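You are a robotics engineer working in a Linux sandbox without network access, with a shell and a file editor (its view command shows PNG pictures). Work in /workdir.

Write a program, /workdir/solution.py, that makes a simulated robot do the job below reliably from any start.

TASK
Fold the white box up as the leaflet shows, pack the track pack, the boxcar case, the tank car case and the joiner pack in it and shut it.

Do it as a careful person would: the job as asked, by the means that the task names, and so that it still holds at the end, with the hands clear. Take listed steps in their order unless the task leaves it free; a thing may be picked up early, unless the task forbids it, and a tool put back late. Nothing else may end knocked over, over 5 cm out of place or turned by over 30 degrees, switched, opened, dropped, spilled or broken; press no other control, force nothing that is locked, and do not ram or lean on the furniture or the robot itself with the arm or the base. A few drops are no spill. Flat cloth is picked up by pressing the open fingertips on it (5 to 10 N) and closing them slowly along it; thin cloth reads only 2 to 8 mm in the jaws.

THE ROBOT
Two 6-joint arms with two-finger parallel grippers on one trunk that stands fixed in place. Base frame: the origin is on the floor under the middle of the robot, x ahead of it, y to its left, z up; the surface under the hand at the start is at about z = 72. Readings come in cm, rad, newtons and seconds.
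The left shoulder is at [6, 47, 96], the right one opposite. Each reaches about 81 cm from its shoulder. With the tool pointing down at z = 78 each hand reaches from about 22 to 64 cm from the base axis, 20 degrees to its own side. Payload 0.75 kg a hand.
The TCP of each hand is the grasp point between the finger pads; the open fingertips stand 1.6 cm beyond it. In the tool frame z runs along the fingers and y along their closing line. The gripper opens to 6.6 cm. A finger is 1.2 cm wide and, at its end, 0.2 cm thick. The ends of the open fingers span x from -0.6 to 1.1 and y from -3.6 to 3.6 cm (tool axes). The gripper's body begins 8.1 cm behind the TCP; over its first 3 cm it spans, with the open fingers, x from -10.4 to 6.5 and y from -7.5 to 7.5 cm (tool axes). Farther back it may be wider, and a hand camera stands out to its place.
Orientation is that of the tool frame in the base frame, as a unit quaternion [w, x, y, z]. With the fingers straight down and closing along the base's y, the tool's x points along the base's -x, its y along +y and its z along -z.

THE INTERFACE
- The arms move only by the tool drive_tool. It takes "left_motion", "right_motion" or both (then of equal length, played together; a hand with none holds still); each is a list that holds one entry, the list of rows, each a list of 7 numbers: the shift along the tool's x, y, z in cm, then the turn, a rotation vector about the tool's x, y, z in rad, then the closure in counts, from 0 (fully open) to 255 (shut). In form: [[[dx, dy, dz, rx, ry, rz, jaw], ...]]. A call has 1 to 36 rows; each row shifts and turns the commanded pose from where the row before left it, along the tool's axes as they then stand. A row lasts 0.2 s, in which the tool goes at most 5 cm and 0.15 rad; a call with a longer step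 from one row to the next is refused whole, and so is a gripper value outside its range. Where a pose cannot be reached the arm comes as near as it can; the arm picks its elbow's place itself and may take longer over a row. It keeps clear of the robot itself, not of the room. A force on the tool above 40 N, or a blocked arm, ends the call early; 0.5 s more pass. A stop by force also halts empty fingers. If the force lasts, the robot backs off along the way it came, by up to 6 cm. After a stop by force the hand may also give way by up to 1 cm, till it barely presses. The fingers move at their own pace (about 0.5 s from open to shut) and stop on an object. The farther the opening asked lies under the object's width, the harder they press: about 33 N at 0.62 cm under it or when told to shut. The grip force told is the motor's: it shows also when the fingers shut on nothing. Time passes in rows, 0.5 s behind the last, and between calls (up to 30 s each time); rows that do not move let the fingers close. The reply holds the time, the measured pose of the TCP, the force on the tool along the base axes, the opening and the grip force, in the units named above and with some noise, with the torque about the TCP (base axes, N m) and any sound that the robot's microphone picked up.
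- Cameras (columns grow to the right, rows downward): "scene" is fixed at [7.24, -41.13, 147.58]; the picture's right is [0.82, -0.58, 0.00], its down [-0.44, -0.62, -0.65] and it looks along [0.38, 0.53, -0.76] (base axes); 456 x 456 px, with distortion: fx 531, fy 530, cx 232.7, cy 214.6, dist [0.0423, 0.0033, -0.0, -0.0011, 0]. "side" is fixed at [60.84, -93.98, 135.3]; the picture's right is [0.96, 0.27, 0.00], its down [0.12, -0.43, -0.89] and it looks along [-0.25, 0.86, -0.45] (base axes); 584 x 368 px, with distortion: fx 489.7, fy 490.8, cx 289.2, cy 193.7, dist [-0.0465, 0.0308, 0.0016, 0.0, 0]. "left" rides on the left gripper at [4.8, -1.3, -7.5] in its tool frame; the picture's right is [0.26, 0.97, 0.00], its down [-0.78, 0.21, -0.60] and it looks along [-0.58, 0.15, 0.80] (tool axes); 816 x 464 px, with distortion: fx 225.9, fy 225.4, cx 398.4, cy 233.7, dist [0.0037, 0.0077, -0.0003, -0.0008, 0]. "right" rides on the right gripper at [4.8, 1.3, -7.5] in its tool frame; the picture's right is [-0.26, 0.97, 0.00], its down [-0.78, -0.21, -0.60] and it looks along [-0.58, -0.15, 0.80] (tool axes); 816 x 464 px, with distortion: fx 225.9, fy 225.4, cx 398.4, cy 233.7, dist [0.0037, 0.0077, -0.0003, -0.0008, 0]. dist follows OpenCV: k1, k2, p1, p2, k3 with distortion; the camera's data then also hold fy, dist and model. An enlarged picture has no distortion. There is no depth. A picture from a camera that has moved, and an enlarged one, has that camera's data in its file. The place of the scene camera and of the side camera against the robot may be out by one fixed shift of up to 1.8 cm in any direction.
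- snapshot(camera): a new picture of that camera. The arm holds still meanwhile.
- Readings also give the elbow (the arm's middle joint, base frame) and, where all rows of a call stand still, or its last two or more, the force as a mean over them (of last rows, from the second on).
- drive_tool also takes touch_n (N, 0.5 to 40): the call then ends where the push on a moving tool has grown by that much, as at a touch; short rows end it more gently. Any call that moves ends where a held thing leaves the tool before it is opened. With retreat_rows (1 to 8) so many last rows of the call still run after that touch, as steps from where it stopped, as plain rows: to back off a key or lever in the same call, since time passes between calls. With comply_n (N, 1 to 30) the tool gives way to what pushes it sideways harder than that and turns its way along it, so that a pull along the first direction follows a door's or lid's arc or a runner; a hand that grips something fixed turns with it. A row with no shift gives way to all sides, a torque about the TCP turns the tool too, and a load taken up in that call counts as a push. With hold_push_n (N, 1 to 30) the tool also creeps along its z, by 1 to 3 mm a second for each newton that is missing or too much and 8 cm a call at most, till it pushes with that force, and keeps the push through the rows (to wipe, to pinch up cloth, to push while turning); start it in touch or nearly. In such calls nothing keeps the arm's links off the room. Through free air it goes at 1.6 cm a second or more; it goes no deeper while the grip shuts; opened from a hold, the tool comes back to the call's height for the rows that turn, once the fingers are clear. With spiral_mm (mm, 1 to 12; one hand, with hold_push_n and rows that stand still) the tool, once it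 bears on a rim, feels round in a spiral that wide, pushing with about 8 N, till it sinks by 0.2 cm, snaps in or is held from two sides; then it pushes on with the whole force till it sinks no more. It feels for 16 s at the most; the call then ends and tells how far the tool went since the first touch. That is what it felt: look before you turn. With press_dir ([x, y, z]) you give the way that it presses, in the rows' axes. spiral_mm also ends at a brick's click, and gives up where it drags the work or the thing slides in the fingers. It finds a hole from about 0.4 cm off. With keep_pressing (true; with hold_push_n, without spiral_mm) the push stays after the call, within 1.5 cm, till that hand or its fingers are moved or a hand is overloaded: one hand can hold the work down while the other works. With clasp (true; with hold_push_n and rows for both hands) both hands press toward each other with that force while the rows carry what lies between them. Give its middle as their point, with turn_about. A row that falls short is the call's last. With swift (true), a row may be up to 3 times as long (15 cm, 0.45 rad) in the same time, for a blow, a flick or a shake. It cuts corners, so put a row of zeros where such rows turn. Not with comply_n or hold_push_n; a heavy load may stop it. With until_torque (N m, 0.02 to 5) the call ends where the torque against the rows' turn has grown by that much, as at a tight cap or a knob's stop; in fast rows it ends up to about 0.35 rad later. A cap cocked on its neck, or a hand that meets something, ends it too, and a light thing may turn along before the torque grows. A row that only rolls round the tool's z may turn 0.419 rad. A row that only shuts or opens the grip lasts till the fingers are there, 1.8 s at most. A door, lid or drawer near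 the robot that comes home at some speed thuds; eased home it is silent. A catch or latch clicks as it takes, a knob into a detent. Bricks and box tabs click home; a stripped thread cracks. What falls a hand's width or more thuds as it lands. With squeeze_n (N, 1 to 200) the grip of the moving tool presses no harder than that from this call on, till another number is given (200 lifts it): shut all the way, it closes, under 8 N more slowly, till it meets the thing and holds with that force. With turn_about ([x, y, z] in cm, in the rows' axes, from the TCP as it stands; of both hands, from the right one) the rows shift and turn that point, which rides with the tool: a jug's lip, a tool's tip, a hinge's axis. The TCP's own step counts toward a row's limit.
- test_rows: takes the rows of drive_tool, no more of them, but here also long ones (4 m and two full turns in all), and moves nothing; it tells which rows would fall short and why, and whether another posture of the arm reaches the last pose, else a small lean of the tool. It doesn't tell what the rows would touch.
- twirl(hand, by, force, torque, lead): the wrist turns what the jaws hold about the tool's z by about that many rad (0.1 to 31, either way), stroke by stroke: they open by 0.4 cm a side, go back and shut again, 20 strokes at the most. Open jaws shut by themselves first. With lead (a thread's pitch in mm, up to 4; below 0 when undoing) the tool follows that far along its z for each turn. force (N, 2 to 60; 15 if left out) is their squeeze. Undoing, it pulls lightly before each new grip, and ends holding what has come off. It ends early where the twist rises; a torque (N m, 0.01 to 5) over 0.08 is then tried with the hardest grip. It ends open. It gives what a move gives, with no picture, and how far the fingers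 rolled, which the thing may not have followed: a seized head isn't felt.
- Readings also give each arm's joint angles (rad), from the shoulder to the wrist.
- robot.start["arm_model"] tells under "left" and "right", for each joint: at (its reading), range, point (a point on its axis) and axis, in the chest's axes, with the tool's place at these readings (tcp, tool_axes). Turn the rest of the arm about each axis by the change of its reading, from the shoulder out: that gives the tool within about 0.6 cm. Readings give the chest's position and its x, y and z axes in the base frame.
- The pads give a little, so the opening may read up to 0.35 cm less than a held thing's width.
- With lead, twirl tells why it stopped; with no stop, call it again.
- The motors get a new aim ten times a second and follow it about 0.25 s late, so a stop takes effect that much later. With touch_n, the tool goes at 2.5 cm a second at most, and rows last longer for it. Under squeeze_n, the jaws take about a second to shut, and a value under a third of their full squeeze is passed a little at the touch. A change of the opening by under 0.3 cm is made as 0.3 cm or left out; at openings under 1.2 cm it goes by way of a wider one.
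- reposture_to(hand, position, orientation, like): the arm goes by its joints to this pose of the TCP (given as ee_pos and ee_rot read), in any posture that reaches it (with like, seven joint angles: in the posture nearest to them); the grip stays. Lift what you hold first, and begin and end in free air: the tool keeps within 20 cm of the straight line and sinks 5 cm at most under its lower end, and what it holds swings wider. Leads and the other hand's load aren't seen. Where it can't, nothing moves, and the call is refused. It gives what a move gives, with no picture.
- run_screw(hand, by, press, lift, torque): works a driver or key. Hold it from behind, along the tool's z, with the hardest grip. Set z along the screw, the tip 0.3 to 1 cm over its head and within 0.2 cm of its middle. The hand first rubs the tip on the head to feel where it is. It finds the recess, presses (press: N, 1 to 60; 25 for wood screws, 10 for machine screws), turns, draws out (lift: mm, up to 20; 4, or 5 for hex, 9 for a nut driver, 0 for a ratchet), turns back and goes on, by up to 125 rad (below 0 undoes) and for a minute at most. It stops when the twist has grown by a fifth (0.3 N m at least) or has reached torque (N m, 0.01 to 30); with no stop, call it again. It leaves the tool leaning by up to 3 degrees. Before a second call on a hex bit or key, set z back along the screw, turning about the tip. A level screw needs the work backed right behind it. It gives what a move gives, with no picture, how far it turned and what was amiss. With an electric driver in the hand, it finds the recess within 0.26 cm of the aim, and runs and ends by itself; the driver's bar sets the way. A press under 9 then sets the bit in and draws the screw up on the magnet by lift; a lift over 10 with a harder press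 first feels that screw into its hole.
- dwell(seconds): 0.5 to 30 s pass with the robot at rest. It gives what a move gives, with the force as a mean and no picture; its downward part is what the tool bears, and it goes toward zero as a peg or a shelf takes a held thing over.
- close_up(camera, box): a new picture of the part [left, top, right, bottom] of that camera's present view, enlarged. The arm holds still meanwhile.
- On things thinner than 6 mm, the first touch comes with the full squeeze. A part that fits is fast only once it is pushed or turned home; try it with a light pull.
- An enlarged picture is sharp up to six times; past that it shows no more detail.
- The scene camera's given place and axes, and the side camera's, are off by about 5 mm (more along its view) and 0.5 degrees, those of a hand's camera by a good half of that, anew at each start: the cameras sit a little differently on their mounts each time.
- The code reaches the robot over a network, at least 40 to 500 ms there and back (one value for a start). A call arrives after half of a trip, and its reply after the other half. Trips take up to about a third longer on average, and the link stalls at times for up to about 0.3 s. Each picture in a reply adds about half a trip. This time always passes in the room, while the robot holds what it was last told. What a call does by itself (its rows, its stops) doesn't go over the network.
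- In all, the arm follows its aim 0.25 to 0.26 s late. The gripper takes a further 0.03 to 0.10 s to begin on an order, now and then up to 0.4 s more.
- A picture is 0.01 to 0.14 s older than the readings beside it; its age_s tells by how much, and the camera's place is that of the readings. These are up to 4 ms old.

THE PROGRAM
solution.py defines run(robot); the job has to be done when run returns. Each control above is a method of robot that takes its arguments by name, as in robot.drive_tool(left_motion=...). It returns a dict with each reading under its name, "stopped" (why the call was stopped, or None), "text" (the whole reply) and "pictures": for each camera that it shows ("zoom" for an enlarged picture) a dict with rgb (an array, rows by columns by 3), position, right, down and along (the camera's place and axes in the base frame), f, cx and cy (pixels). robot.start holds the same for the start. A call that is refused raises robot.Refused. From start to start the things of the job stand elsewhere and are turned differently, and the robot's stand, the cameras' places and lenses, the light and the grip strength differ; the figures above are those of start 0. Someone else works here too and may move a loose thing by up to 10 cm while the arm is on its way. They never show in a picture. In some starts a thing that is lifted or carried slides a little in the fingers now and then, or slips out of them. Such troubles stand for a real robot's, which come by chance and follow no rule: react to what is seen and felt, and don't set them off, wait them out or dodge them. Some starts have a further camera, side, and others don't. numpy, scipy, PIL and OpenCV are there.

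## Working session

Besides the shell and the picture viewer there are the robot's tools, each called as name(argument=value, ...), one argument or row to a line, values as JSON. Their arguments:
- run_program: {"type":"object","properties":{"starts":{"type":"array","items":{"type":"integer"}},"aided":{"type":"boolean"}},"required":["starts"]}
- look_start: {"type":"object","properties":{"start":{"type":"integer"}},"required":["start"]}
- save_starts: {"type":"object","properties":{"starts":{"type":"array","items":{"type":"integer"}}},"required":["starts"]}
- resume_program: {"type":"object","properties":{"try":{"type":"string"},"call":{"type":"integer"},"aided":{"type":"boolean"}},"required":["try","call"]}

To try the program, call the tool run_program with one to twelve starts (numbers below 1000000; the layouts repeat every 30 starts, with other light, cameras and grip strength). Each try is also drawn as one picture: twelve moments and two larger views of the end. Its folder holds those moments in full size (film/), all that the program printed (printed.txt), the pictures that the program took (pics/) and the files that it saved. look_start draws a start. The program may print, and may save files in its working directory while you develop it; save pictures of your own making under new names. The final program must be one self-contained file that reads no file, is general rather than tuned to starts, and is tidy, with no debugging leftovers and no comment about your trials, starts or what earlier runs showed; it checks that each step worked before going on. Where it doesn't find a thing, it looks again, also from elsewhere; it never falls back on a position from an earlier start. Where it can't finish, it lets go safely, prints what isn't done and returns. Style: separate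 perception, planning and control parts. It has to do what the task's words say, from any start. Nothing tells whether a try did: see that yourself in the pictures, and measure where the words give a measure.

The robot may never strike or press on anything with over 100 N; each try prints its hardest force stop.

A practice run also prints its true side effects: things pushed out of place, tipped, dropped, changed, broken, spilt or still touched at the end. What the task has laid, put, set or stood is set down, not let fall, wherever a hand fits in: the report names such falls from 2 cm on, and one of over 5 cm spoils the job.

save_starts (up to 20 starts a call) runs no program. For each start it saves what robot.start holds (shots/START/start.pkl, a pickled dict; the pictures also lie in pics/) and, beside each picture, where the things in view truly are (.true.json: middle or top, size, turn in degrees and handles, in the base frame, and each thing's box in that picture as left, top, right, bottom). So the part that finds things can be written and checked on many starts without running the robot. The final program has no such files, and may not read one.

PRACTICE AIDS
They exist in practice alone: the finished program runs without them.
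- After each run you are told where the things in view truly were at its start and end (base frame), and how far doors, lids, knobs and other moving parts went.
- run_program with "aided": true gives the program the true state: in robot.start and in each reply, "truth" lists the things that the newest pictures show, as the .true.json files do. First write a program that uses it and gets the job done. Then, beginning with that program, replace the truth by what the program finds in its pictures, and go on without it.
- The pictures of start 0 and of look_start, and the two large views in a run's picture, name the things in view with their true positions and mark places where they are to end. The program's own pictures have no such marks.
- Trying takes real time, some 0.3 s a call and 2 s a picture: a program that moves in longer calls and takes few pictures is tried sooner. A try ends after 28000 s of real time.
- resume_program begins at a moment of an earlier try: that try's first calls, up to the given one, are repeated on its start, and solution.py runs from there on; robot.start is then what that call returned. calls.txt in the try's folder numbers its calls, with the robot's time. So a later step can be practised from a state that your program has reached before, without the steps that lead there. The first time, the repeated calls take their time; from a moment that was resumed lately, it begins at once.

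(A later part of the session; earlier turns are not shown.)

```bash
cd /workdir; cat dev/f/d_control.py; cat dev/hook.py; cat dev/mk2.sh
```

```text
# ======================================================================================================================
# Control
# ======================================================================================================================

FRICTION = np.array([4.5, 10, 7, 3, 3, 5]) * 1e-3
STIFFNESS = np.array([80.0, 270, 240, 30, 80, 20])
STILL = {}


class Arm:
    """Moves one hand through goals, making up for joint offsets, sag, friction and give.

    A goal is a dict with any of: p and R (pose) or q (joint angles), w (opening), F (force to exert).
    """

    def __init__(self, rig, name):
        self.rig, self.name = rig, name
        self.nominal = Kinematics(rig.reply['arm_model'][name], np.round(rig.reply['chest position']) - TABLE)
        self.eye = Eye(self.nominal, rig.reply['pictures'][name], *self.reading())
        self.w = OPEN
        self.sync()

    @property
    def kin(self):
        return self.eye.kin

    def reading(self):
        R = Rotation.from_quat(np.roll(self.rig.reply[self.name + '_ee_rot'], -1)).as_matrix()
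        return np.array(self.rig.reply[self.name + '_ee_pos']) - TABLE + TIP * R[:, 2], R

    def joints(self):
        return self.nominal.inverse(*self.reading())

    def pose(self):
        return self.kin.forward(self.joints())

    @property
    def width(self):
        return self.rig.reply[self.name + '_grip_width']

    def sync(self):
        """Takes the measured pose as the one aimed at, as the robot does after a stop."""
        self.q, self.command = self.joints(), self.reading()
        self.p, self.R = self.pose()
        self.F, self.lead, self.bias = np.zeros(3), np.zeros(6), np.zeros(6)

    def anchor(self, p):
        """Moves to a point close by with an absolute command, from which the rows' steps count."""
        self.sync()
        self.q, self.p = self.solve(p, self.R), p
        self.command = tip, R = self.aim(self.q, self.F)
        self.rig.call('reposture_to', hand=self.name, position=(tip - TIP * R[:, 2] + TABLE).tolist(),
                      orientation=np.roll(Rotation.from_matrix(R).as_quat(), 1).tolist())

    def solve(self, p, R):
        q = self.kin.inverse(p, R)
        if self.kin.margin(q) < -0.03:
            raise Trouble(f'the {self.name} hand cannot reach {np.round(p, 1)}')
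        return q

    def aim(self, q, force):
        """The pose to command so that the joints truly come to `q` while the fingertips exert `force`."""
        p, R, points, axes = self.kin.chain(q)
        upper, fore, hand = unit(points[2] - points[1]), unit(points[3] - points[2]), R[:, 2]
        levers = np.array([0 * hand, 18 * upper + 6 * fore + 3 * hand, 11 * fore + hand, 7 * hand, 6 * hand, 0 * hand])
        sag = (np.cross(levers, -Z) * axes).sum(1) * 1e-3
        give = np.cross(axes, p - points) @ force / 100 / STIFFNESS
        return self.nominal.forward(q - sag + give + self.lead + self.bias)

    def row_count(self, goal, step, swing):
        if 'q' in goal:
            change = np.abs(goal['q'] - self.q)
            return max(change[:3].sum() * 60 / step, change[3:].sum() / swing / 1.5)
        return max(np.linalg.norm(goal.get('p', self.p) - self.p) / step,
                   np.linalg.norm(rotvec(self.R.T @ goal.get('R', self.R))) / swing,
                   np.linalg.norm(goal.get('F', self.F) - self.F) / 10)

    def aims(self, goal, count):
        """The commanded poses and openings that lead to a goal in `count` even steps."""
        p, R = self.kin.forward(goal['q']) if 'q' in goal else (goal.get('p', self.p), goal.get('R', self.R))
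        w, force, twist = goal.get('w', self.w), goal.get('F', self.F), rotvec(self.R.T @ R)
        start, aims = self.q, []
        for t in np.arange(1, count + 1) / count:
            if 'q' in goal:
                q = start + (goal['q'] - start) * t
            else:
                q = self.solve(self.p + (p - self.p) * t, self.R @ rotation(twist * t))
            if np.abs(q - self.q).max() > 1:
                raise Trouble(f'the {self.name} wrist would have to flip')
            self.lead, self.q = np.clip(self.lead + 3 * (q - self.q), -FRICTION, FRICTION), q
            aims.append((*self.aim(q, self.F + (force - self.F) * t), self.w + (w - self.w) * t))
        self.p, self.R, self.w, self.F = p, R, w, force
        return aims

    def encode(self, aims):
        rows = []
        for p, R, w in aims:
            (p0, R0), self.command = self.command, (p, R)
            shift = R0.T @ (p - TIP * R[:, 2] - p0 + TIP * R0[:, 2])
            rows.append(np.r_[shift, rotvec(R0.T @ R), np.clip(255 * (1 - w / OPEN), 0, 255)].tolist())
        return [rows]

    def go(self, *goals, **options):
        self.rig.play(*[{self: goal} for goal in goals], **options)

    def settle(self, rounds=2, tolerance=0.1):
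        """Works off what the joints' friction has left of the way."""
        for _ in range(rounds):
            if np.linalg.norm(self.pose()[0] - self.p) < tolerance:
                return
            error = self.q - self.joints()
            lead = np.sign(error) * FRICTION
            off = np.abs(error) > 1e-3 * np.array([1, 1, 1, 2, 2, 4])
            gain = np.where(np.abs(lead - self.lead) < 0.5 * FRICTION, 0.9, 0.4)
            self.bias, self.lead = self.bias + off * gain * error, np.where(off, lead, self.lead)
            self.go(STILL)

    def travel(self, goals):
        self.bias = np.zeros(6)
        self.go(*goals, STILL, STILL, step=4, swing=0.13)

    def hand(self):
        return self.p + hand_points(self.w) @ self.R.T

    def look(self):
        return View(self.rig.call('snapshot', camera=self.name)['pictures'][self.name], self.eye, self.width)


class Rig:
    """Both arms, and the line to the robot."""

    def __init__(self, robot):
        self.robot, self.reply = robot, robot.start
        self.left, self.right = self.arms = Arm(self, 'left'), Arm(self, 'right')
        self.clicks = 0

    def call(self, name, **arguments):
        try:
            reply = getattr(self.robot, name)(**arguments)
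        except self.robot.Refused as refusal:
            raise Trouble(str(refusal)) from None
        if 't' in reply:
            self.reply = reply
            self.clicks += ''.join(re.findall('heard.*', reply['text'])).count('click')
        return reply

    def wait(self, seconds):
        self.call('dwell', seconds=seconds)

    def play(self, *stages, step=3.0, swing=0.1, **options):
        """Plays stages, each a dict of arm to goal, with at most `step` cm and `swing` rad a row."""
        aims = {arm: [] for arm in self.arms if any(arm in stage for stage in stages)}
        before = {arm: dict(vars(arm)) for arm in aims}
        try:
            for stage in stages:
                count = max(1, *(int(np.ceil(arm.row_count(stage.get(arm, STILL), step, swing) - 1e-6)) for arm in aims))
                for arm in aims:
                    aims[arm] += arm.aims(stage.get(arm, STILL), count)
        except Trouble:
            for arm in aims:
                vars(arm).update(before[arm])
            raise
        self.send(aims, options)

    def send(self, aims, options):
        while any(aims.values()):
            aims = self.split(aims)
            reply = self.call('drive_tool', **{arm.name + '_motion': arm.encode(aims[arm][:36]) for arm in aims},
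                              **options)
            done = 36
            if reply['stopped'] and 'left the tool' in reply['stopped']:
                done = min(int(re.search(r'row (\d+)', reply['stopped'])[1]), max(map(len, aims.values())) - 1)
                for arm in self.arms:
                    arm.command = arm.reading()
            elif reply['stopped'] or 'out of reach' in reply['text']:
                for arm in self.arms:
                    arm.sync()
                raise Trouble(reply['stopped'] or 'a pose was out of reach')
            aims = {arm: rest[done:] for arm, rest in aims.items()}

    @staticmethod
    def split(aims):
        """Cuts steps that are too long for one row."""
        rows, last = {arm: [] for arm in aims}, {arm: arm.command for arm in aims}
        for targets in zip(*aims.values()):
            moves = {arm: (p - last[arm][0], rotvec(last[arm][1].T @ R), w) for arm, (p, R, w) in zip(aims, targets)}
            count = 1 + int(max(max(np.linalg.norm(d) / 4.6, np.linalg.norm(r) / 0.145) for d, r, _ in moves.values()))
            for arm, (shift, twist, w) in moves.items():
                p, R = last[arm]
                rows[arm] += [(p + shift * t, R @ rotation(twist * t), w) for t in np.arange(1, count + 1) / count]
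                last[arm] = rows[arm][-1][:2]
        return rows


import pickle, time
np.set_printoptions(precision=2,suppress=True,linewidth=200)
LOG=[]; TRUTH={}; SEEN={}
def note(r):
    SEEN.clear(); SEEN.update({t['name'].replace('white box ',''):t for t in r.get('truth') or []}); TRUTH.update(SEEN)
_call=Rig.call
def logged(self,name,**k):
    r=_call(self,name,**k); note(r)
    LOG.append(dict(name=name,args=k,reply={a:b for a,b in r.items() if a!='pictures'},pics={c:{**{a:b for a,b in p.items() if a!='rgb'},'png':cv2.imencode('.jpg',p['rgb'],[1,97,cv2.IMWRITE_JPEG_SAMPLING_FACTOR,cv2.IMWRITE_JPEG_SAMPLING_FACTOR_444])[1]} for c,p in r.get('pictures',{}).items()},tag=TAG[0]))
    return r
TAG=[None]
Rig.call=logged
def save(robot,**more):
    st=dict(robot.start); st['pictures']={c:{a:b for a,b in p.items() if a!='rgb'} for c,p in st.get('pictures',{}).items()}
    pickle.dump(dict(start=st,log=LOG,**more),open('log.pkl','wb'))
def true_box():
    t=TRUTH['white box']; return Box(*t['centre'][:2],t['yaw'],{k:v['now'] for k,v in TRUTH.items() if 'now' in v})
#!/bin/bash
cd /workdir/dev; cat f/[a-z]_*.py "$@" > ../solution.py; cd ..; python3 -c "import runpy; runpy.run_path('solution.py')"
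```

```bash
cd /workdir; sed -n 1,290p dev/f/e_job.py
```

```text
# ======================================================================================================================
# The job
# ======================================================================================================================

PRESS = 20
GAP = 0.55
ANY_ANGLE = {name: (-45, 125) if 'ear' in name else (-3, 125) for name in PANELS if name != 'floor'}


def springback(angle):
    """Where a crease comes to rest after it was bent this far."""
    return max(0.0, 0.58 * (angle - 12))


class Bench:
    """Knows where everything is, and gets hands and box to where the steps need them."""

    def __init__(self, robot):
        self.rig = Rig(robot)
        self.left, self.right = self.arms = self.rig.arms
        self.ways = Repertoire(*self.arms)
        self.box = self.room = None
        self.views, self.samples, self.lookouts = [], {}, {}

    def other(self, arm):
        return self.right if arm is self.left else self.left

    def travel(self, arm, goal):
        arm.travel(route(self.room, self.box, arm, goal))

    def park(self, arm):
        goal = dict(p=np.array([29.0, 47.0 if arm is self.left else -36.0, 25.0]), R=DOWN, w=OPEN)
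        if np.linalg.norm(arm.p - goal['p']) > 3:
            self.travel(arm, goal)

    def looks(self, arm, goals):
        views = []
        for goal in goals:
            self.travel(arm, goal)
            views.append(arm.look())
        return views

    def first_looks(self, shift):
        views = []
        for x, ys, spins in ((36, (30, -20), (0, 0)), (40, (25, -22), (-90, 90)), (40, (42, -5), (70, -70))):
            goals = {arm: dict(q=arm.solve(np.array([x, y, 24.0]) + shift, turn(Z, spin) @ DOWN), w=OPEN)
                     for arm, y, spin in zip(self.arms, ys, spins)}
            self.rig.play(goals, STILL, STILL, step=4, swing=0.13)
            views += [arm.look() for arm in self.arms]
        self.samples = dict(zip(self.arms, views))
        return views

    def survey(self, attempt):
        """Finds the flat blank, and calibrates both arms on it. Then maps what stands around it."""
        eyes = [arm.eye for arm in self.arms]
        views = self.first_looks(np.array([-3.0, 4.0, 1.0]) * (0, 1, -1)[attempt % 3])
        box, matches = find_blank(views)
        matches = [edges for edges in matches if edges.convincing()]
        if len(matches) < 2:
            raise Trouble('the flat box is not to be seen')
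        self.box = calibrate(box, matches, eyes, (8, 3, 1, 1))
        self.map_room(views)
        for arm in self.arms:
            self.park(self.other(arm))
            for goal in self.lookouts[arm].varied(self.box, self.samples[arm], 8):
                views += self.looks(arm, [goal])
                matches += [edges for edges in [align(self.box, views[-1])] if edges.convincing()]
                self.box = calibrate(self.box, matches, eyes, (3, 1))
        for reach in (3, 2):
            matches = [Edges(self.box, view).match(reach) for view in views]
            self.box = calibrate(self.box, matches, eyes, (0.7,))
        if any(sum(edges.convincing() for edges in matches if edges.view.eye is eye) < 7 for eye in eyes):
            raise Trouble('the views of the flat box do not agree')
        self.map_room(views)

    def map_room(self, views):
        for arm in self.arms:
            balance(arm.eye, self.box, views)
            arm.p, arm.R = arm.kin.forward(arm.q)
        self.room = Room(*find_table(views, self.box), find_leaflet(views, self.box))
        for name, slab in {'board': BOARD, **PACKS}.items():
            base = 0 if slab is BOARD else BOARD.size[2]
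            place, clearness = slab.find(views, base)
            if clearness > 0.2:
                self.room.slabs[name] = place, base
        self.lookouts = {arm: Lookouts(arm, self.room) for arm in self.arms}

    def observe(self, arm, *groups):
        """Looks at the box till its place and these creases (dicts of name to range) are known."""
        names, views = [name for ranges in groups for name in ranges], []
        for count, distance in ((2, 0), (2, 26), (2, 20)):
            goals = self.lookouts[arm].telling(self.box, names, self.samples[arm], self.other(arm).hand(), count, distance)
            views += self.looks(arm, goals)
            for wide in (False, True)[:1 + (distance > 0)]:
                box = track(self.box, views, groups, wide)
                if agreement(box, views) > 0.6 and all(agreement(box, views, [name]) > 0.3 for name in names):
                    self.box, self.views = box, views
                    return
        raise Trouble('the box does not look as expected')

    def approach(self, arm, goal):
        """Goes to a pose above the work, and checks from there that the box is still where it was seen."""
        self.travel(arm, goal)
        view = arm.look()
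        box = refine(self.box, [*self.views[:3], view], (), (3, 2))
        if agreement(box, [view]) < 0.45:
            raise Trouble('the box is no longer where it was')
        self.box = box

    def arrange(self, *needs, near=None):
        """Moves the box if it must be, so that each need can be met. Gives the best way for each."""
        for _ in range(4):
            here = self.box.place[None]
            if near is None and min(self.room.best(ways, self.box, here)[0] for ways in needs) > 0.9:
                break
            place = self.room.site(self.box, needs, self.ways.movers(self.box), near)
            if np.allclose(place, self.box.place):
                break
            self.shift(place)
            near = None
        return [self.room.choose(ways, self.box) for ways in needs]

    def shift(self, place):
        ends = np.array([self.box.place, place])
        way = max(self.ways.movers(self.box), key=lambda way: self.room.rate(way, self.box, ends).min())
        arm, path = way.arm, [self.box.moved(ends[0] + (ends[1] - ends[0]) * t) for t in steps(0, 1, 0.25)]
        self.park(self.other(arm))
        if isinstance(way, Drag):
            self.approach(arm, way.pose(self.box, 6))
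            arm.go(way.pose(self.box, 1.5), STILL)
            arm.settle()
            arm.go(dict(way.pose(self.box), F=-10 * Z), step=0.7)
            self.box = path[-1]
            arm.go(*map(way.pose, path), STILL, step=1.2)
            arm.go(dict(way.pose(self.box, 2), F=0 * Z))
        else:
            self.pinch(way)
            self.box = path[-1]
            arm.go(*[way.pose(box, 3.4) for box in path], STILL, STILL, step=1.5, swing=0.06)
            arm.settle()
            self.let_go(arm, 4.5)
        self.observe(arm)

    def pinch(self, way):
        arm = way.arm
        self.approach(arm, dict(backed(way.pose(self.box), 4.2), w=3.0))
        arm.settle()
        arm.go(way.pose(self.box), step=1)
        arm.go(dict(w=0), STILL, squeeze_n=200)

    @staticmethod
    def let_go(arm, distance, w=2.5):
        arm.go(dict(w=w), STILL, dict(p=arm.p - distance * arm.R[:, 2], F=0 * Z), step=1.5)

    def withdraw(self):
        """Opens the jaws a little and draws both hands back from whatever they are at."""
        for arm in self.arms:
            for distance in (7, 4, 2):
                try:
                    if arm.p[2] < 20:
                        self.let_go(arm, distance, min(OPEN, max(arm.width, 1) + 1))
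                    break
                except Trouble:
                    continue


class Job(Bench):
    def stance(self, way):
        """How far the outer fingertip stands beyond the flap's edge, and the tool's roll."""
        p, R = way.arm.pose()
        return way.out @ (p - way.crease) + way.arm.width / 2 - way.length, np.degrees(np.arcsin(R[:, 2] @ way.out))

    def catch(self, way, lean=-1.3):
        """Stands the open jaws astride a flat flap and closes them on its edge; gives the roll that they end at."""
        arm, p = way.arm, way.crease + way.out * (way.length + GAP - OPEN / 2)
        arm.go(dict(p=p + 0.8 * Z, R=way.tool(-3), w=OPEN), STILL, STILL)
        arm.settle()
        for landing in range(3):
            arm.go(dict(p=p, F=-PRESS * Z), step=0.5)
            gap = self.stance(way)[0]
            if abs(gap - GAP) < 0.25 or landing == 2:
                break
            p = p + way.out * (GAP - gap)
            arm.go(dict(F=0 * Z), dict(p=p + 0.5 * Z), STILL)
        arm.go(dict(R=way.tool(lean)), STILL)
        roll, error = lean, lean - self.stance(way)[1]
        if abs(error) > 0.25:
            roll += 1.3 * error
            arm.go(dict(R=way.tool(roll)), STILL)
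        sweep = [dict(R=way.tool(roll + 0.3 * k), p=p - way.out * gap / 2 * min(1, k / 4)) for k in range(1, 7)]
        arm.go(*[goal for move in [dict(w=way.length - 0.4), *sweep] for goal in (move, STILL)], squeeze_n=6)
        return roll + 1.8

    def lift_edge(self, way):
        """Raises a flat flap by the friction on its edge, far enough to leave it a little bent. Tells if the edge held."""
        arm, roll = way.arm, self.catch(way)
        w = arm.width
        inside, held = w / 2 - way.out @ (arm.p - way.crease), w > way.length + 0.05
        for top, squeeze in (2.5, 6), (5, 9), (8, 11), (13, 12), (20, 12):
            if held:
                arm.go(*[way.pose(inside, t, w) for t in steps(roll, top, 1.5)], squeeze_n=squeeze)
                roll, held = top, arm.width > way.length - 0.2
        w = max(arm.width, way.length)
        arm.go(*[way.pose(inside, t, w) for t in steps(roll, min(roll, 7), 5)], dict(way.pose(inside, min(roll, 6), w + 0.5), w=w + 0.5),
               dict(way.pose(inside, 1, OPEN), w=OPEN), dict(way.pose(inside, 1, OPEN, 0.5), F=0 * Z))
        return roll > 8

    def rock(self, way, rest, limit, hold):
        """Rolls the hand over its inner fingertip, which bends a flap further; from half way up, shuts it to `limit`."""
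        arm, length = way.arm, way.length
        inside, start = min(OPEN - 0.45 - length * cosd(rest), length - 0.45), min(2.0, rest - 5)
        height = length * sind(rest - start) - inside * sind(start)

        def lead(roll):
            return np.degrees(np.arcsin(min(1, (height + inside * sind(roll)) / length, sind(rest + (90 - rest) * roll / 46))))

        def span(roll):
            return inside * cosd(roll) + length * cosd(lead(roll))

        def gripping(roll):
            return dict(way.pose(inside, roll, span(roll)), w=span(roll) - np.interp(lead(roll), [45, 65], [0.9, 0.1]))

        tilt = max([10] + [roll for roll in range(10, 47) if roll + lead(roll) <= limit])
        top = tilt + lead(tilt)
        arm.go(dict(way.pose(inside, start, OPEN, 0.6), w=OPEN), STILL, STILL, step=2)
        arm.settle(tolerance=0.12)
        arm.go(dict(way.pose(inside, start, OPEN), F=-PRESS * Z), step=0.5)
        arm.go(dict(gripping(start), w=span(start)), gripping(start), STILL, STILL, squeeze_n=9)
        arm.go(*map(gripping, steps(start, tilt, 3.5)))
        if hold and rest > 45:
            narrowest = inside * (cosd(tilt) - sind(tilt) * np.tan(np.radians(limit - 90 - tilt)))
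            folds, top = [dict(way.pose(inside, tilt, w), w=w) for w in steps(span(tilt), max(0.3, narrowest), 0.35)], limit
            arm.go(*folds, STILL, STILL, squeeze_n=200)
            self.rig.wait(hold)
            arm.go(*folds[::-2])
        back = [roll for roll in steps(tilt, start, 5) if roll + lead(roll) > springback(top) + 12] or [tilt]
        loose = span(back[-1]) + 0.7
        arm.go(*map(gripping, back), dict(way.pose(inside, back[-1], loose), w=loose), dict(way.pose(inside, 1, OPEN), w=OPEN),
               dict(way.pose(inside, 1, OPEN, 0.6), F=0 * Z))
        return springback(top)

    def raise_flap(self, name, least, limit, hold=0):
        """Bends a flap that lies on the table, again and again, till it stays up at `least` or more."""
        for _ in range(14):
            rest = self.box[name]
            if rest >= least:
                return
            way, = self.arrange(self.ways.straddles(name))
            self.park(self.other(way.arm))
            self.approach(way.arm, dict(way.aim(self.box).pose(1, 0, OPEN, 7), w=OPEN))
            way.aim(self.box)
            if rest < 4.5:
                expected = 6 * any(self.lift_edge(way) for _ in range(3))
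            else:
                expected = self.rock(way, rest, limit + 2 * max(0, least + 3 - rest) * (rest > 78), hold)
            self.box = self.box.but({name: expected})
            ears = [{ear: (-45, 12)} for ear in PANELS if PANELS[ear][0] == name and expected > 70]
            self.observe(way.arm, {name: (max(-3, rest - 15), expected + 24)}, *ears)

    def raise_sides(self):
        for name in 'right side', 'left side':
            self.raise_flap(name, 85, 152, 10)

    def twist(self, way, top, hold):
        arm, rest = way.arm, self.box[way.name]
        self.approach(arm, dict(way.pose(self.box, rest, 7.5), w=3.0))
        arm.settle()
        arm.go(way.pose(self.box, rest), step=1)
        arm.go(dict(w=0), STILL, squeeze_n=200)
        box, self.box = self.box, self.box.but({way.name: 90})
        arm.go(*[way.pose(box, angle) for angle in steps(rest, top, 7.5)], STILL, STILL, swing=0.14)
        self.rig.wait(hold)
        arm.go(*[way.pose(box, angle) for angle in steps(top, 92, 7.5)], dict(w=2.5), STILL, way.pose(box, 92, 7.5), swing=0.14)

    def fold_ears(self):
        for side, attempt in itertools.product((1, -1), range(4)):
            needs = [ways for ways in (self.ways.twists(side, end) for end in (-1, 1)) if not 85 < self.box[ways[0].name] < 99]
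            if not needs:
                continue
            if attempt == 3:
                raise Trouble('the ears do not stay in')
            pin, *twists = self.arrange(self.ways.pins(side), *needs)
            if self.left.p[1] < self.box['y'] + 8:
                self.park(self.left)
            self.travel(pin.arm, lifted(pin.pose(self.box), 1.5))
            pin.arm.settle()
            pin.arm.go(dict(pin.pose(self.box), F=-10 * Z), step=0.7)
            for way in twists:
                self.twist(way, 80 if self.box[way.name] > 95 else 158 + 4 * attempt, 4)
            pin.arm.go(dict(F=0 * Z), backed(pin.pose(self.box), 6))
```

```bash
cd /workdir; sed -n 290,540p dev/f/e_job.py
```

```text
            pin.arm.go(dict(F=0 * Z), backed(pin.pose(self.box), 6))
            self.park(pin.arm)
            self.observe(self.left, *[{way.name: (50, 125)} for way in twists])

    def latch(self, way, box):
        """Squeezes the doubled wall and drags its inner half down, till both tabs have clicked into their slots."""
        arm, clicks = way.arm, self.rig.clicks
        arm.settle(3)
        for w, z in (1.8, 1.6), (1.3, 1.3), (0.95, 1.0), (0.6, 0.7):
            arm.go(way.jaws(box, w, z), STILL, STILL, step=0.3)
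        arm.go(dict(w=0), STILL, STILL)
        for squeeze in 12, 20, 200, 12, 20, 200:
            arm.go(dict(w=1.0), STILL, way.jaws(box, 1.0, 2.0), STILL, STILL, step=0.5)
            arm.go(dict(w=0), STILL, STILL, squeeze_n=squeeze)
            arm.go(dict(p=arm.p - Z, F=-15 * Z), STILL, STILL, dict(F=0 * Z), step=0.3)
            if self.rig.clicks >= clicks + 2:
                return True
        return False

    def fold_front(self):
        shut = {'front wall': 90, 'wall top': 90, 'inner wall': 90}
        end = self.room.site(self.box.but(shut), [self.ways.curls(False)], self.ways.movers(self.box))
        pinch = self.room.choose(self.ways.curls(False), self.box.moved(end)).pinch
        self.arrange(self.ways.curls(True, [pinch]), near=end)
        way = self.room.choose(self.ways.curls(False, [pinch]), self.box.moved(end))
        self.park(self.right)
        self.pinch(pinch)
        start = self.box
        self.left.go(pinch.pose(start, roll=way.TILT), STILL, STILL, step=1, swing=0.05)
        self.left.settle()
        self.travel(self.right, way.pose(start, way.UNDER[0]))
        self.right.settle()
        self.right.go(way.pose(start, way.UNDER[1]), STILL, STILL, step=0.7)
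        self.right.settle()
        path = [(start.moved(start.place + (end - start.place) * key[0]), key) for key in way.RISE + way.OVER]
        self.box = start.but(shut).moved(end)
        self.rig.play(*[{self.left: pinch.pose(box), self.right: way.pose(box, key)} for box, key in path], STILL, STILL,
                      step=0.7, swing=0.06)
        clicked = self.latch(way, self.box)
        self.let_go(self.right, 9)
        self.let_go(self.left, 5)
        self.park(self.right)
        self.observe(self.left, {'front wall': (30, 105)})
        if not clicked or self.box['front wall'] < 80:
            raise Trouble('the front wall did not latch')

    def crease_lid(self):
        for name in 'right lid wing', 'left lid wing':
            self.raise_flap(name, 92, 165, 8)
        self.raise_flap('lid flap', 42, 104)

    def raise_back(self):
        if self.box['back wall'] > 25:
            return
        way, = self.arrange(self.ways.scoops())
        left, right = self.arms
        self.park(left)
        self.approach(right, dict(way.clamp(self.box, z=7.5), w=2.5))
        box = self.box
        right.settle()
        right.go(way.clamp(box), step=1)
        right.settle()
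        right.go(dict(w=0), STILL, squeeze_n=200)
        self.travel(left, way.behind(box))
        left.settle()
        right.go(way.clamp(box, way.PITCH), STILL, STILL, swing=0.05)
        left.go(dict(p=box.at(0, 26.5, 4.5)), step=1.5)
        self.box = box.but({'back wall': 37, 'lid': 8})
        self.rig.play(*[{left: way.push(box, wall, 0), right: way.clamp(box, way.PITCH * share)}
                        for wall, share in ((20, 1), (30, 1), (40, 0.5), (50, 0))], step=1.5)
        rise = [way.push(box, wall, 0) for wall in steps(50, 90, 5)] + [way.push(box, 90, lid) for lid in steps(0, 25, 5)]
        left.go(*rise, step=1.5)
        self.rig.wait(6)
        left.go(*rise[::-1], *[way.push(box, wall, 0) for wall in steps(55, 20, 5)], way.behind(box), step=1.5)
        self.let_go(right, 6)
        self.park(left)
        self.observe_lid(right)
        if self.box['back wall'] <= 25:
            raise Trouble('the back wall does not stay up')

    def observe_lid(self, arm):
        self.observe(arm, {'back wall': (0, 72), 'lid': (-6, 36)})

    def find_pack(self, name):
        """Looks for a pack where it was last seen, then all over the table. Notes its place and what it rests on."""
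        for attempt in range(3):
            known = self.room.slabs.get(name) or self.room.slabs.get('board')
            centre = known[0][:2] if known and attempt < 2 else (np.array([42, 0]) + self.box.place[:2]) / 2
            arm, spread = self.left if centre[1] > 8 else self.right, (5, 14, 24)[attempt]
            points = grid(*(c + np.linspace(-spread, spread, 5) for c in centre), [2])
            self.park(self.other(arm))
            views = self.looks(arm, self.lookouts[arm].over(points, self.box, self.samples[arm], self.other(arm).hand(), 2 + attempt))
            if self.spot_pack(name, views):
                return
        raise Trouble(f'the {name} is not to be seen')

    def spot_pack(self, name, views, near=None):
        place, clearness = PACKS[name].find(views, 0.3, near)
        inside = (np.abs(self.box.local(place * [1, 1, 0])) < 8.5).all()
        board = self.room.slabs.get('board')
        on_board = board and (np.abs(Box(*board[0]).local(place * [1, 1, 0])[:2]) < BOARD.size[:2] / 2).all()
        base = 2 * HALF_CARD if inside else BOARD.size[2] if on_board else 0.0
        place, clearness = PACKS[name].find(views, base, place)
        if clearness > 0.3:
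            self.room.slabs[name] = place, base
        return clearness > 0.3

    def packed(self, name):
        if name not in self.room.slabs:
            return False
        place, base = self.room.slabs[name]
        corners = self.box.local(placed(PACKS[name].rim(base), place[None])[0])
        return (np.abs(corners[:, :2]) < [8.7, 8.0]).all()

    def takeable(self, name, mirror):
        """Of the ways to stow a pack that can take it from where it lies, the easiest one for each grasp."""
        rated = sorted(((self.room.rate_take(way), k, way) for k, way in enumerate(self.ways.stows(name, mirror))))
        return list({(way.arm, way.lean, way.flip): way for rating, _, way in rated if rating > 0}.values())

    def stow(self, name):
        if not (ways := self.takeable(name, 1)):
            raise Trouble(f'no hand can reach the {name}')
        self.arrange(ways)
        way = max(ways, key=lambda way: min(self.room.rate_take(way), self.room.rate(way, self.box, self.box.place[None])[0]))
        arm, (place, base) = way.arm, self.room.slabs[name]
        self.park(self.other(arm))
        self.travel(arm, lifted(way.take(place, base), 6))
        if not self.spot_pack(name, [arm.look()], place) or np.linalg.norm(self.room.slabs[name][0][:2] - place[:2]) > 1.5:
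            raise Trouble(f'the {name} is no longer where it was')
        take, put = way.take(*self.room.slabs[name]), way.put(self.box)
        arm.go(lifted(take, 2.5), STILL)
        arm.settle()
        arm.go(lifted(take, 0.3), STILL, step=1)
        arm.settle()
        arm.go(take, dict(w=0), STILL, STILL, squeeze_n=22)
        del take['w']
        for goals in [lifted(take, 1.5)], [lifted(take, way.CARRY), dict(q=arm.solve(lifted(put, way.CARRY)['p'], put['R']))], [lifted(put, 6)]:
            if abs(arm.width - way.width + 0.15) > 0.5:
                raise Trouble(f'the {name} is not in the jaws')
            arm.go(*goals, STILL, step=2.5)
        arm.settle()
        arm.go(lifted(put, 0.6), STILL, step=1.2)
        arm.settle()
        arm.go(lifted(put, -0.1), STILL, step=0.4)
        self.room.slabs[name] = np.r_[put['p'][:2], self.box['yaw'] + way.spot[2]], 2 * HALF_CARD
        arm.go(dict(w=way.width + 0.8), STILL)
        arm.go(backed(put, 3), lifted(backed(put, 3), 6), step=2)
        self.observe(arm)
        if not self.spot_pack(name, self.views, self.room.slabs[name][0]):
            self.find_pack(name)
        if not self.packed(name):
            raise Trouble(f'the {name} is not in the box')
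        del self.room.slabs[name]
        self.stowed.add(name)

    def pack(self):
        for name in PACKS:
            if name not in self.stowed:
                self.find_pack(name)
                self.stow(name)

    def lower_lid(self, way, box):
        left, right = self.arms
        self.travel(left, way.behind(box))
        left.go(way.push(box, min(20, box['back wall'] - 12), 0), *[way.push(box, wall, 0) for wall in steps(20, 90, 5)], STILL, step=1.5)
        left.go(*[way.push(box, 90, lid) for lid in steps(0, 48, 4)], STILL, step=1.5)
        left.go(*[way.push(box, 90, lid) for lid in steps(48, 74, 4)], STILL, step=1)
        left.go(way.astride(box, -8, 0), STILL, step=0.8)
        left.go(way.astride(box, -8, 6.55), STILL, step=0.4)
        left.go(way.astride(box, -20, 6.55), way.astride(box, -30, 6.55), swing=0.05)
        left.go(way.hinge(box), STILL, STILL, step=0.4)
        left.settle()

    def tuck_in(self, way, box):
        left, right = self.arms
        right.go(dict(p=right.p + box.R @ [0, -6, 2]), dict(p=right.p + box.R @ [0, -7, 9]))
        touch = way.vee(box, 20, box['lid flap'])
        right.go(backed(touch, 4), backed(touch, 1.5), STILL, STILL)
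        right.settle()
        right.go(touch, STILL, step=0.5)
        for gape, tuck in (20, 72), (20, 90), (19, 110), (15, 110), (11.5, 106):
            right.go(way.vee(box, gape, tuck), STILL, STILL, step=0.3)
            right.settle()
        right.go(way.press(box, 20, 4.6), way.press(box, 15, 6.5), STILL, step=0.5, swing=0.06)
        right.go(way.press(box, 15, 6.5, 2.2), dict(F=-5 * Z), STILL, STILL, step=0.4)
        self.rig.wait(10)
        left.go(dict(p=left.p - 5 * left.R[:, 2]), step=0.7)
        right.go(dict(F=0 * Z), dict(p=right.p + 3 * Z), step=0.4)

    def shut(self):
        way, = self.arrange(self.ways.shuts())
        self.park(self.left)
        self.observe(self.right, {'back wall': (18, 96), 'lid': (-6, 60)}, {'lid flap': (20, 110)})
        self.approach(self.right, way.stop(self.box, -12.5, 7.5))
        box = self.box
        self.right.go(way.stop(box, -10.5, 4.5), STILL)
        self.right.settle()
        self.right.go(way.stop(box), step=0.7)
        self.right.settle()
        self.lower_lid(way, box)
        self.tuck_in(way, box)
        self.box = box.but({'back wall': 88, 'lid': 93, 'lid flap': 88, 'left lid wing': 90, 'right lid wing': 90})
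        self.park(self.left)
        self.observe(self.right, {'back wall': (54, 96), 'lid': (12, 102)})
        if self.box['back wall'] + self.box['lid'] < 174:
            raise Trouble('the lid does not stay shut')

    def look_afresh(self):
        """After trouble: hands off, and nothing is taken for granted about the box's place."""
        self.withdraw()
        self.park(self.right)
        self.observe(self.left)

    def work(self):
        """Does the steps in their order, each till it has worked. Gives the names of those that are left undone."""
        todo = {'raise the side walls': self.raise_sides, 'fold the ears in': self.fold_ears,
                'latch the front wall': self.fold_front, 'crease the wings and the tuck flap': self.crease_lid,
                'raise the back wall': self.raise_back, 'pack the box': self.pack, 'shut the lid': self.shut}
        self.stowed = set()
        for arm in self.arms:
            arm.anchor(arm.p + Z)
        for attempt in range(4):
            try:
                self.survey(attempt)
                break
            except Trouble as trouble:
                print('Surveying:', trouble)
        else:
            return list(todo)
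        for name, step in list(todo.items()):
            for attempt in range(6):
                try:
                    if attempt:
                        self.look_afresh()
                    step()
                    del todo[name]
                    break
                except Trouble as trouble:
                    print(f'Trying to {name}: {trouble}')
            else:
                break
        return list(todo)


def run(robot):
    job = Job(robot)
    undone = job.work()
    job.withdraw()
    print('Not done: ' + ', '.join(undone) if undone else 'The box is folded, packed and shut.')
```

```bash
cd /workdir; cat tools/data.py tools/mock.py tools/truth.py; cat dev/v12.py; ls runs | tail -12; ls shots/0 shots/0/pics
```

```text
"""offline access to logged runs"""
import pickle,glob,cv2,numpy as np,time
def library(extra=()):
    ns={}
    exec(compile('\n'.join(open(f).read() for f in sorted(glob.glob('/workdir/dev/f/[a-z]_*.py'))+list(extra)),'lib','exec'),ns); return ns
def load(run):
    d=pickle.load(open(f'/workdir/runs/{run}/log.pkl','rb')); return d
def picture(p): return {**p,'rgb':cv2.imdecode(p['png'],1)}
class Fake:
    Refused=Exception
    def __init__(s,start): s.start=start
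def sheet(ims,out='/workdir/pics/t.png',cols=3,w=600):
    ims=[cv2.resize(i,(w,int(i.shape[0]*w/i.shape[1])),interpolation=cv2.INTER_AREA) for i in ims]; h=max(i.shape[0] for i in ims)
    W=np.zeros((h*((len(ims)+cols-1)//cols),w*cols,3),np.uint8)
    for k,i in enumerate(ims): W[k//cols*h:k//cols*h+i.shape[0],k%cols*w:(k%cols+1)*w]=i if i.ndim==3 else i[...,None]
    cv2.imwrite(out,W[...,::-1])
np.set_printoptions(precision=2,suppress=True,linewidth=200)
"""dry run of solution.py: perfect arms, constant truth"""
import sys,runpy,copy,numpy as np,os
sys.path.insert(0,'/workdir/tools')
from truth import start,truth
from scipy.spatial.transform import Rotation as Ro
ns={}; exec(open('/workdir/dev/k3.py').read(),ns)
class Refused(Exception): pass
class Mock:
    Refused=Refused
    def __init__(s,n,over=None):
        s.start=start(n); s.T=list(truth(n).values())
        for t in s.T:
            t.update((over or {}).get(t['name'].replace('white box ',''),{}))
        for k,v in (over or {}).items():
            if 'now' in v and not any(t['name']=='white box '+k for t in s.T): s.T.append(dict(name='white box '+k,**v))
        s.start['truth']=s.T; s.r={k:v for k,v in s.start.items() if k not in('pictures','arm_model')}; s.r['text']=''
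        s.K={h:ns['Kinematics'](s.start['arm_model'][h],np.array([0,0,96.])) for h in('left','right')}
    def put(s,h,p,R):
        q=s.K[h].inverse(p+1.6*R[:,2],R)
        if q is None: print('MOCK: out of reach',h,p); return
        s.r[h+'_ee_pos']=list(p); s.r[h+'_ee_rot']=list(np.roll(Ro.from_matrix(R).as_quat(),1)); s.r[h+'_joint angles']=[q[0],q[1],0,*q[2:]]
    def drive_tool(s,**k):
        for h in('left','right'):
            for row in k.get(h+'_motion',[[]])[0]:
                if np.linalg.norm(row[:3])>5 or (np.linalg.norm(row[3:6])>0.15): raise Refused('step %s'%row)
                p=np.array(s.r[h+'_ee_pos']); R=Ro.from_quat(np.roll(s.r[h+'_ee_rot'],-1)).as_matrix()
                s.put(h,p+R@row[:3],R@Ro.from_rotvec(row[3:6]).as_matrix()); s.r[h+'_grip_width']=round(6.59*(1-row[6]/255),2)
        s.r['t']+=0.5+0.2*max(len(k.get(h+'_motion',[[]])[0]) for h in('left','right'))
        return dict(s.r)
    def reposture_to(s,hand,position,orientation,**k):
        s.put(hand,np.array(position),Ro.from_quat(np.roll(orientation,-1)).as_matrix()); return dict(s.r)
    def test_rows(s,**k): return dict(text='')
    def dwell(s,seconds): s.r['t']+=seconds; return dict(s.r)
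    def snapshot(s,camera): return dict(pictures={camera:s.start['pictures'][camera]},truth=s.T,text='',stopped=None)
    def close_up(s,camera,box): return dict(pictures={'zoom':s.start['pictures'][camera]},truth=s.T,text='',stopped=None)
if __name__=='__main__':
    os.makedirs('/tmp/mock',exist_ok=True); os.chdir('/tmp/mock')
    m=Mock(int(sys.argv[1]),eval(sys.argv[2]) if len(sys.argv)>2 else None); runpy.run_path('/workdir/solution.py')['run'](m); print('mock time',m.r['t'])
import json,glob,pickle,os
def truth(s):
    d={}
    for f in glob.glob(f'/workdir/shots/{s}/pics/*.true.json'):
        for t in json.load(open(f))['things']:
            d.setdefault(t['name'],t)
    return d
def start(s):
    return pickle.load(open(f'/workdir/shots/{s}/start.pkl','rb'))
import sys; sys.path.insert(0,'/workdir/tools')
from data import *
from truth import start
L=library(); globals().update(L)
ROOMS=pickle.load(open('/workdir/dev/rooms.pkl','rb'))
def room_of(n):
    r=ROOMS[n]; leaf=r['leaf'].copy()
    if n in(12,17): leaf=np.array([r['box'][0]+25,25,0])
    edge=r['edge'] if 37<leaf[0]-r['edge']<45 else leaf[0]-41
    room=Room(edge,r['wall'] if r['wall']>60 else 75,leaf); room.slabs={'board':(r['board'],0),**{k:(p,0.6) for k,p in r['packs'].items()}}
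    return room,Box(*r['box'])
def takeable(room,ways,name):
    place,base=room.slabs[name]; out=[]
    for w in ways:
        if w.cost>=EASY: continue
        g=w.take(place,base); e=min(room.ease(w.arm,(g['p']+z*Z)[None],g['R'][None],g['w'],[name,'board'])[0][0] for z in(0,w.CARRY))
        if e>0: out.append((e*(1-w.cost/EASY),w))
    return out
if __name__=='__main__':
  rig=Rig(Fake(start(0))); rep=Repertoire(*rig.arms)
  for n in map(int,sys.argv[1:]):
    room,box=room_of(n); line=f'{n:2d} {box.place.round().astype(int)}'; t0=time.time()
    def stage(tag,needs,after={},near=None):
        global box,line
        try:
            p=room.site(box,needs,rep.movers(box),near); moved=np.abs(p-box.place).max()>0; box=box.moved(p)
            r=min(room.best(w,box,box.place[None])[0] for w in needs); w=room.choose(needs[0],box)
            line+=f" |{tag}{'R' if tag[0] in 'rlwt' and w.arm.name=='right' else ''} {'%d,%d,%d'%tuple(p) if moved else '='} {r:.1f}"
        except Trouble as e: line+=f' |{tag} FAIL'
        box=box.but(after)
    stage('rs',[rep.straddles('right side')],{'right side':90,'right front ear':-25,'right back ear':-25})
    stage('ls',[rep.straddles('left side')],{'left side':90,'left front ear':-25,'left back ear':-25})
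    for s,nm in((1,'right'),(-1,'left')): stage('e',[rep.twists(s,1),rep.twists(s,-1),rep.pins(s)],{nm+' front ear':90,nm+' back ear':90})
    stage('F0',[rep.curls(True)],{'front wall':90,'wall top':90,'inner wall':90}); stage('F1',[rep.curls(False)])
    stage('wr',[rep.straddles('right lid wing')],{'right lid wing':99}); stage('wl',[rep.straddles('left lid wing')],{'left lid wing':99}); stage('t',[rep.straddles('lid flap')],{'lid flap':50})
    stage('S',[rep.scoops(),rep.shuts()],{'back wall':37,'lid':8})
    ok={}
    for m in(1,-1):
        needs=[list({(w.arm,w.lean,w.flip):w for _,w in sorted(takeable(room,rep.stows(k,m),k),key=lambda t:t[0])}.values()) for k in PACKS]
        if all(needs): ok[m]=needs
    if ok:
        m=max(ok,key=lambda m:min(room.best(w,box,box.place[None])[0] for w in ok[m])); stage('P%d'%m,ok[m]); line+=''.join(room.choose(w,box).arm.name[0] for w in ok[m]) if 'FAIL' not in line[-5:] else ''
    else: line+=' |P NOPICK'
    stage('C',[rep.shuts()])
    print(line,'%.0fs'%(time.time()-t0),flush=True)
057_start15
058_start15
059_start15
060_start15
061_start0
061_start11
061_start14
061_start20
061_start24
061_start29
061_start6
061_start8
shots/0:
pics
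start.pkl

shots/0/pics:
000_left.json
000_left.png
000_left.true.json
000_right.json
000_right.png
000_right.true.json
000_scene.json
000_scene.png
000_scene.true.json
000_side.json
000_side.png
000_side.true.json
```

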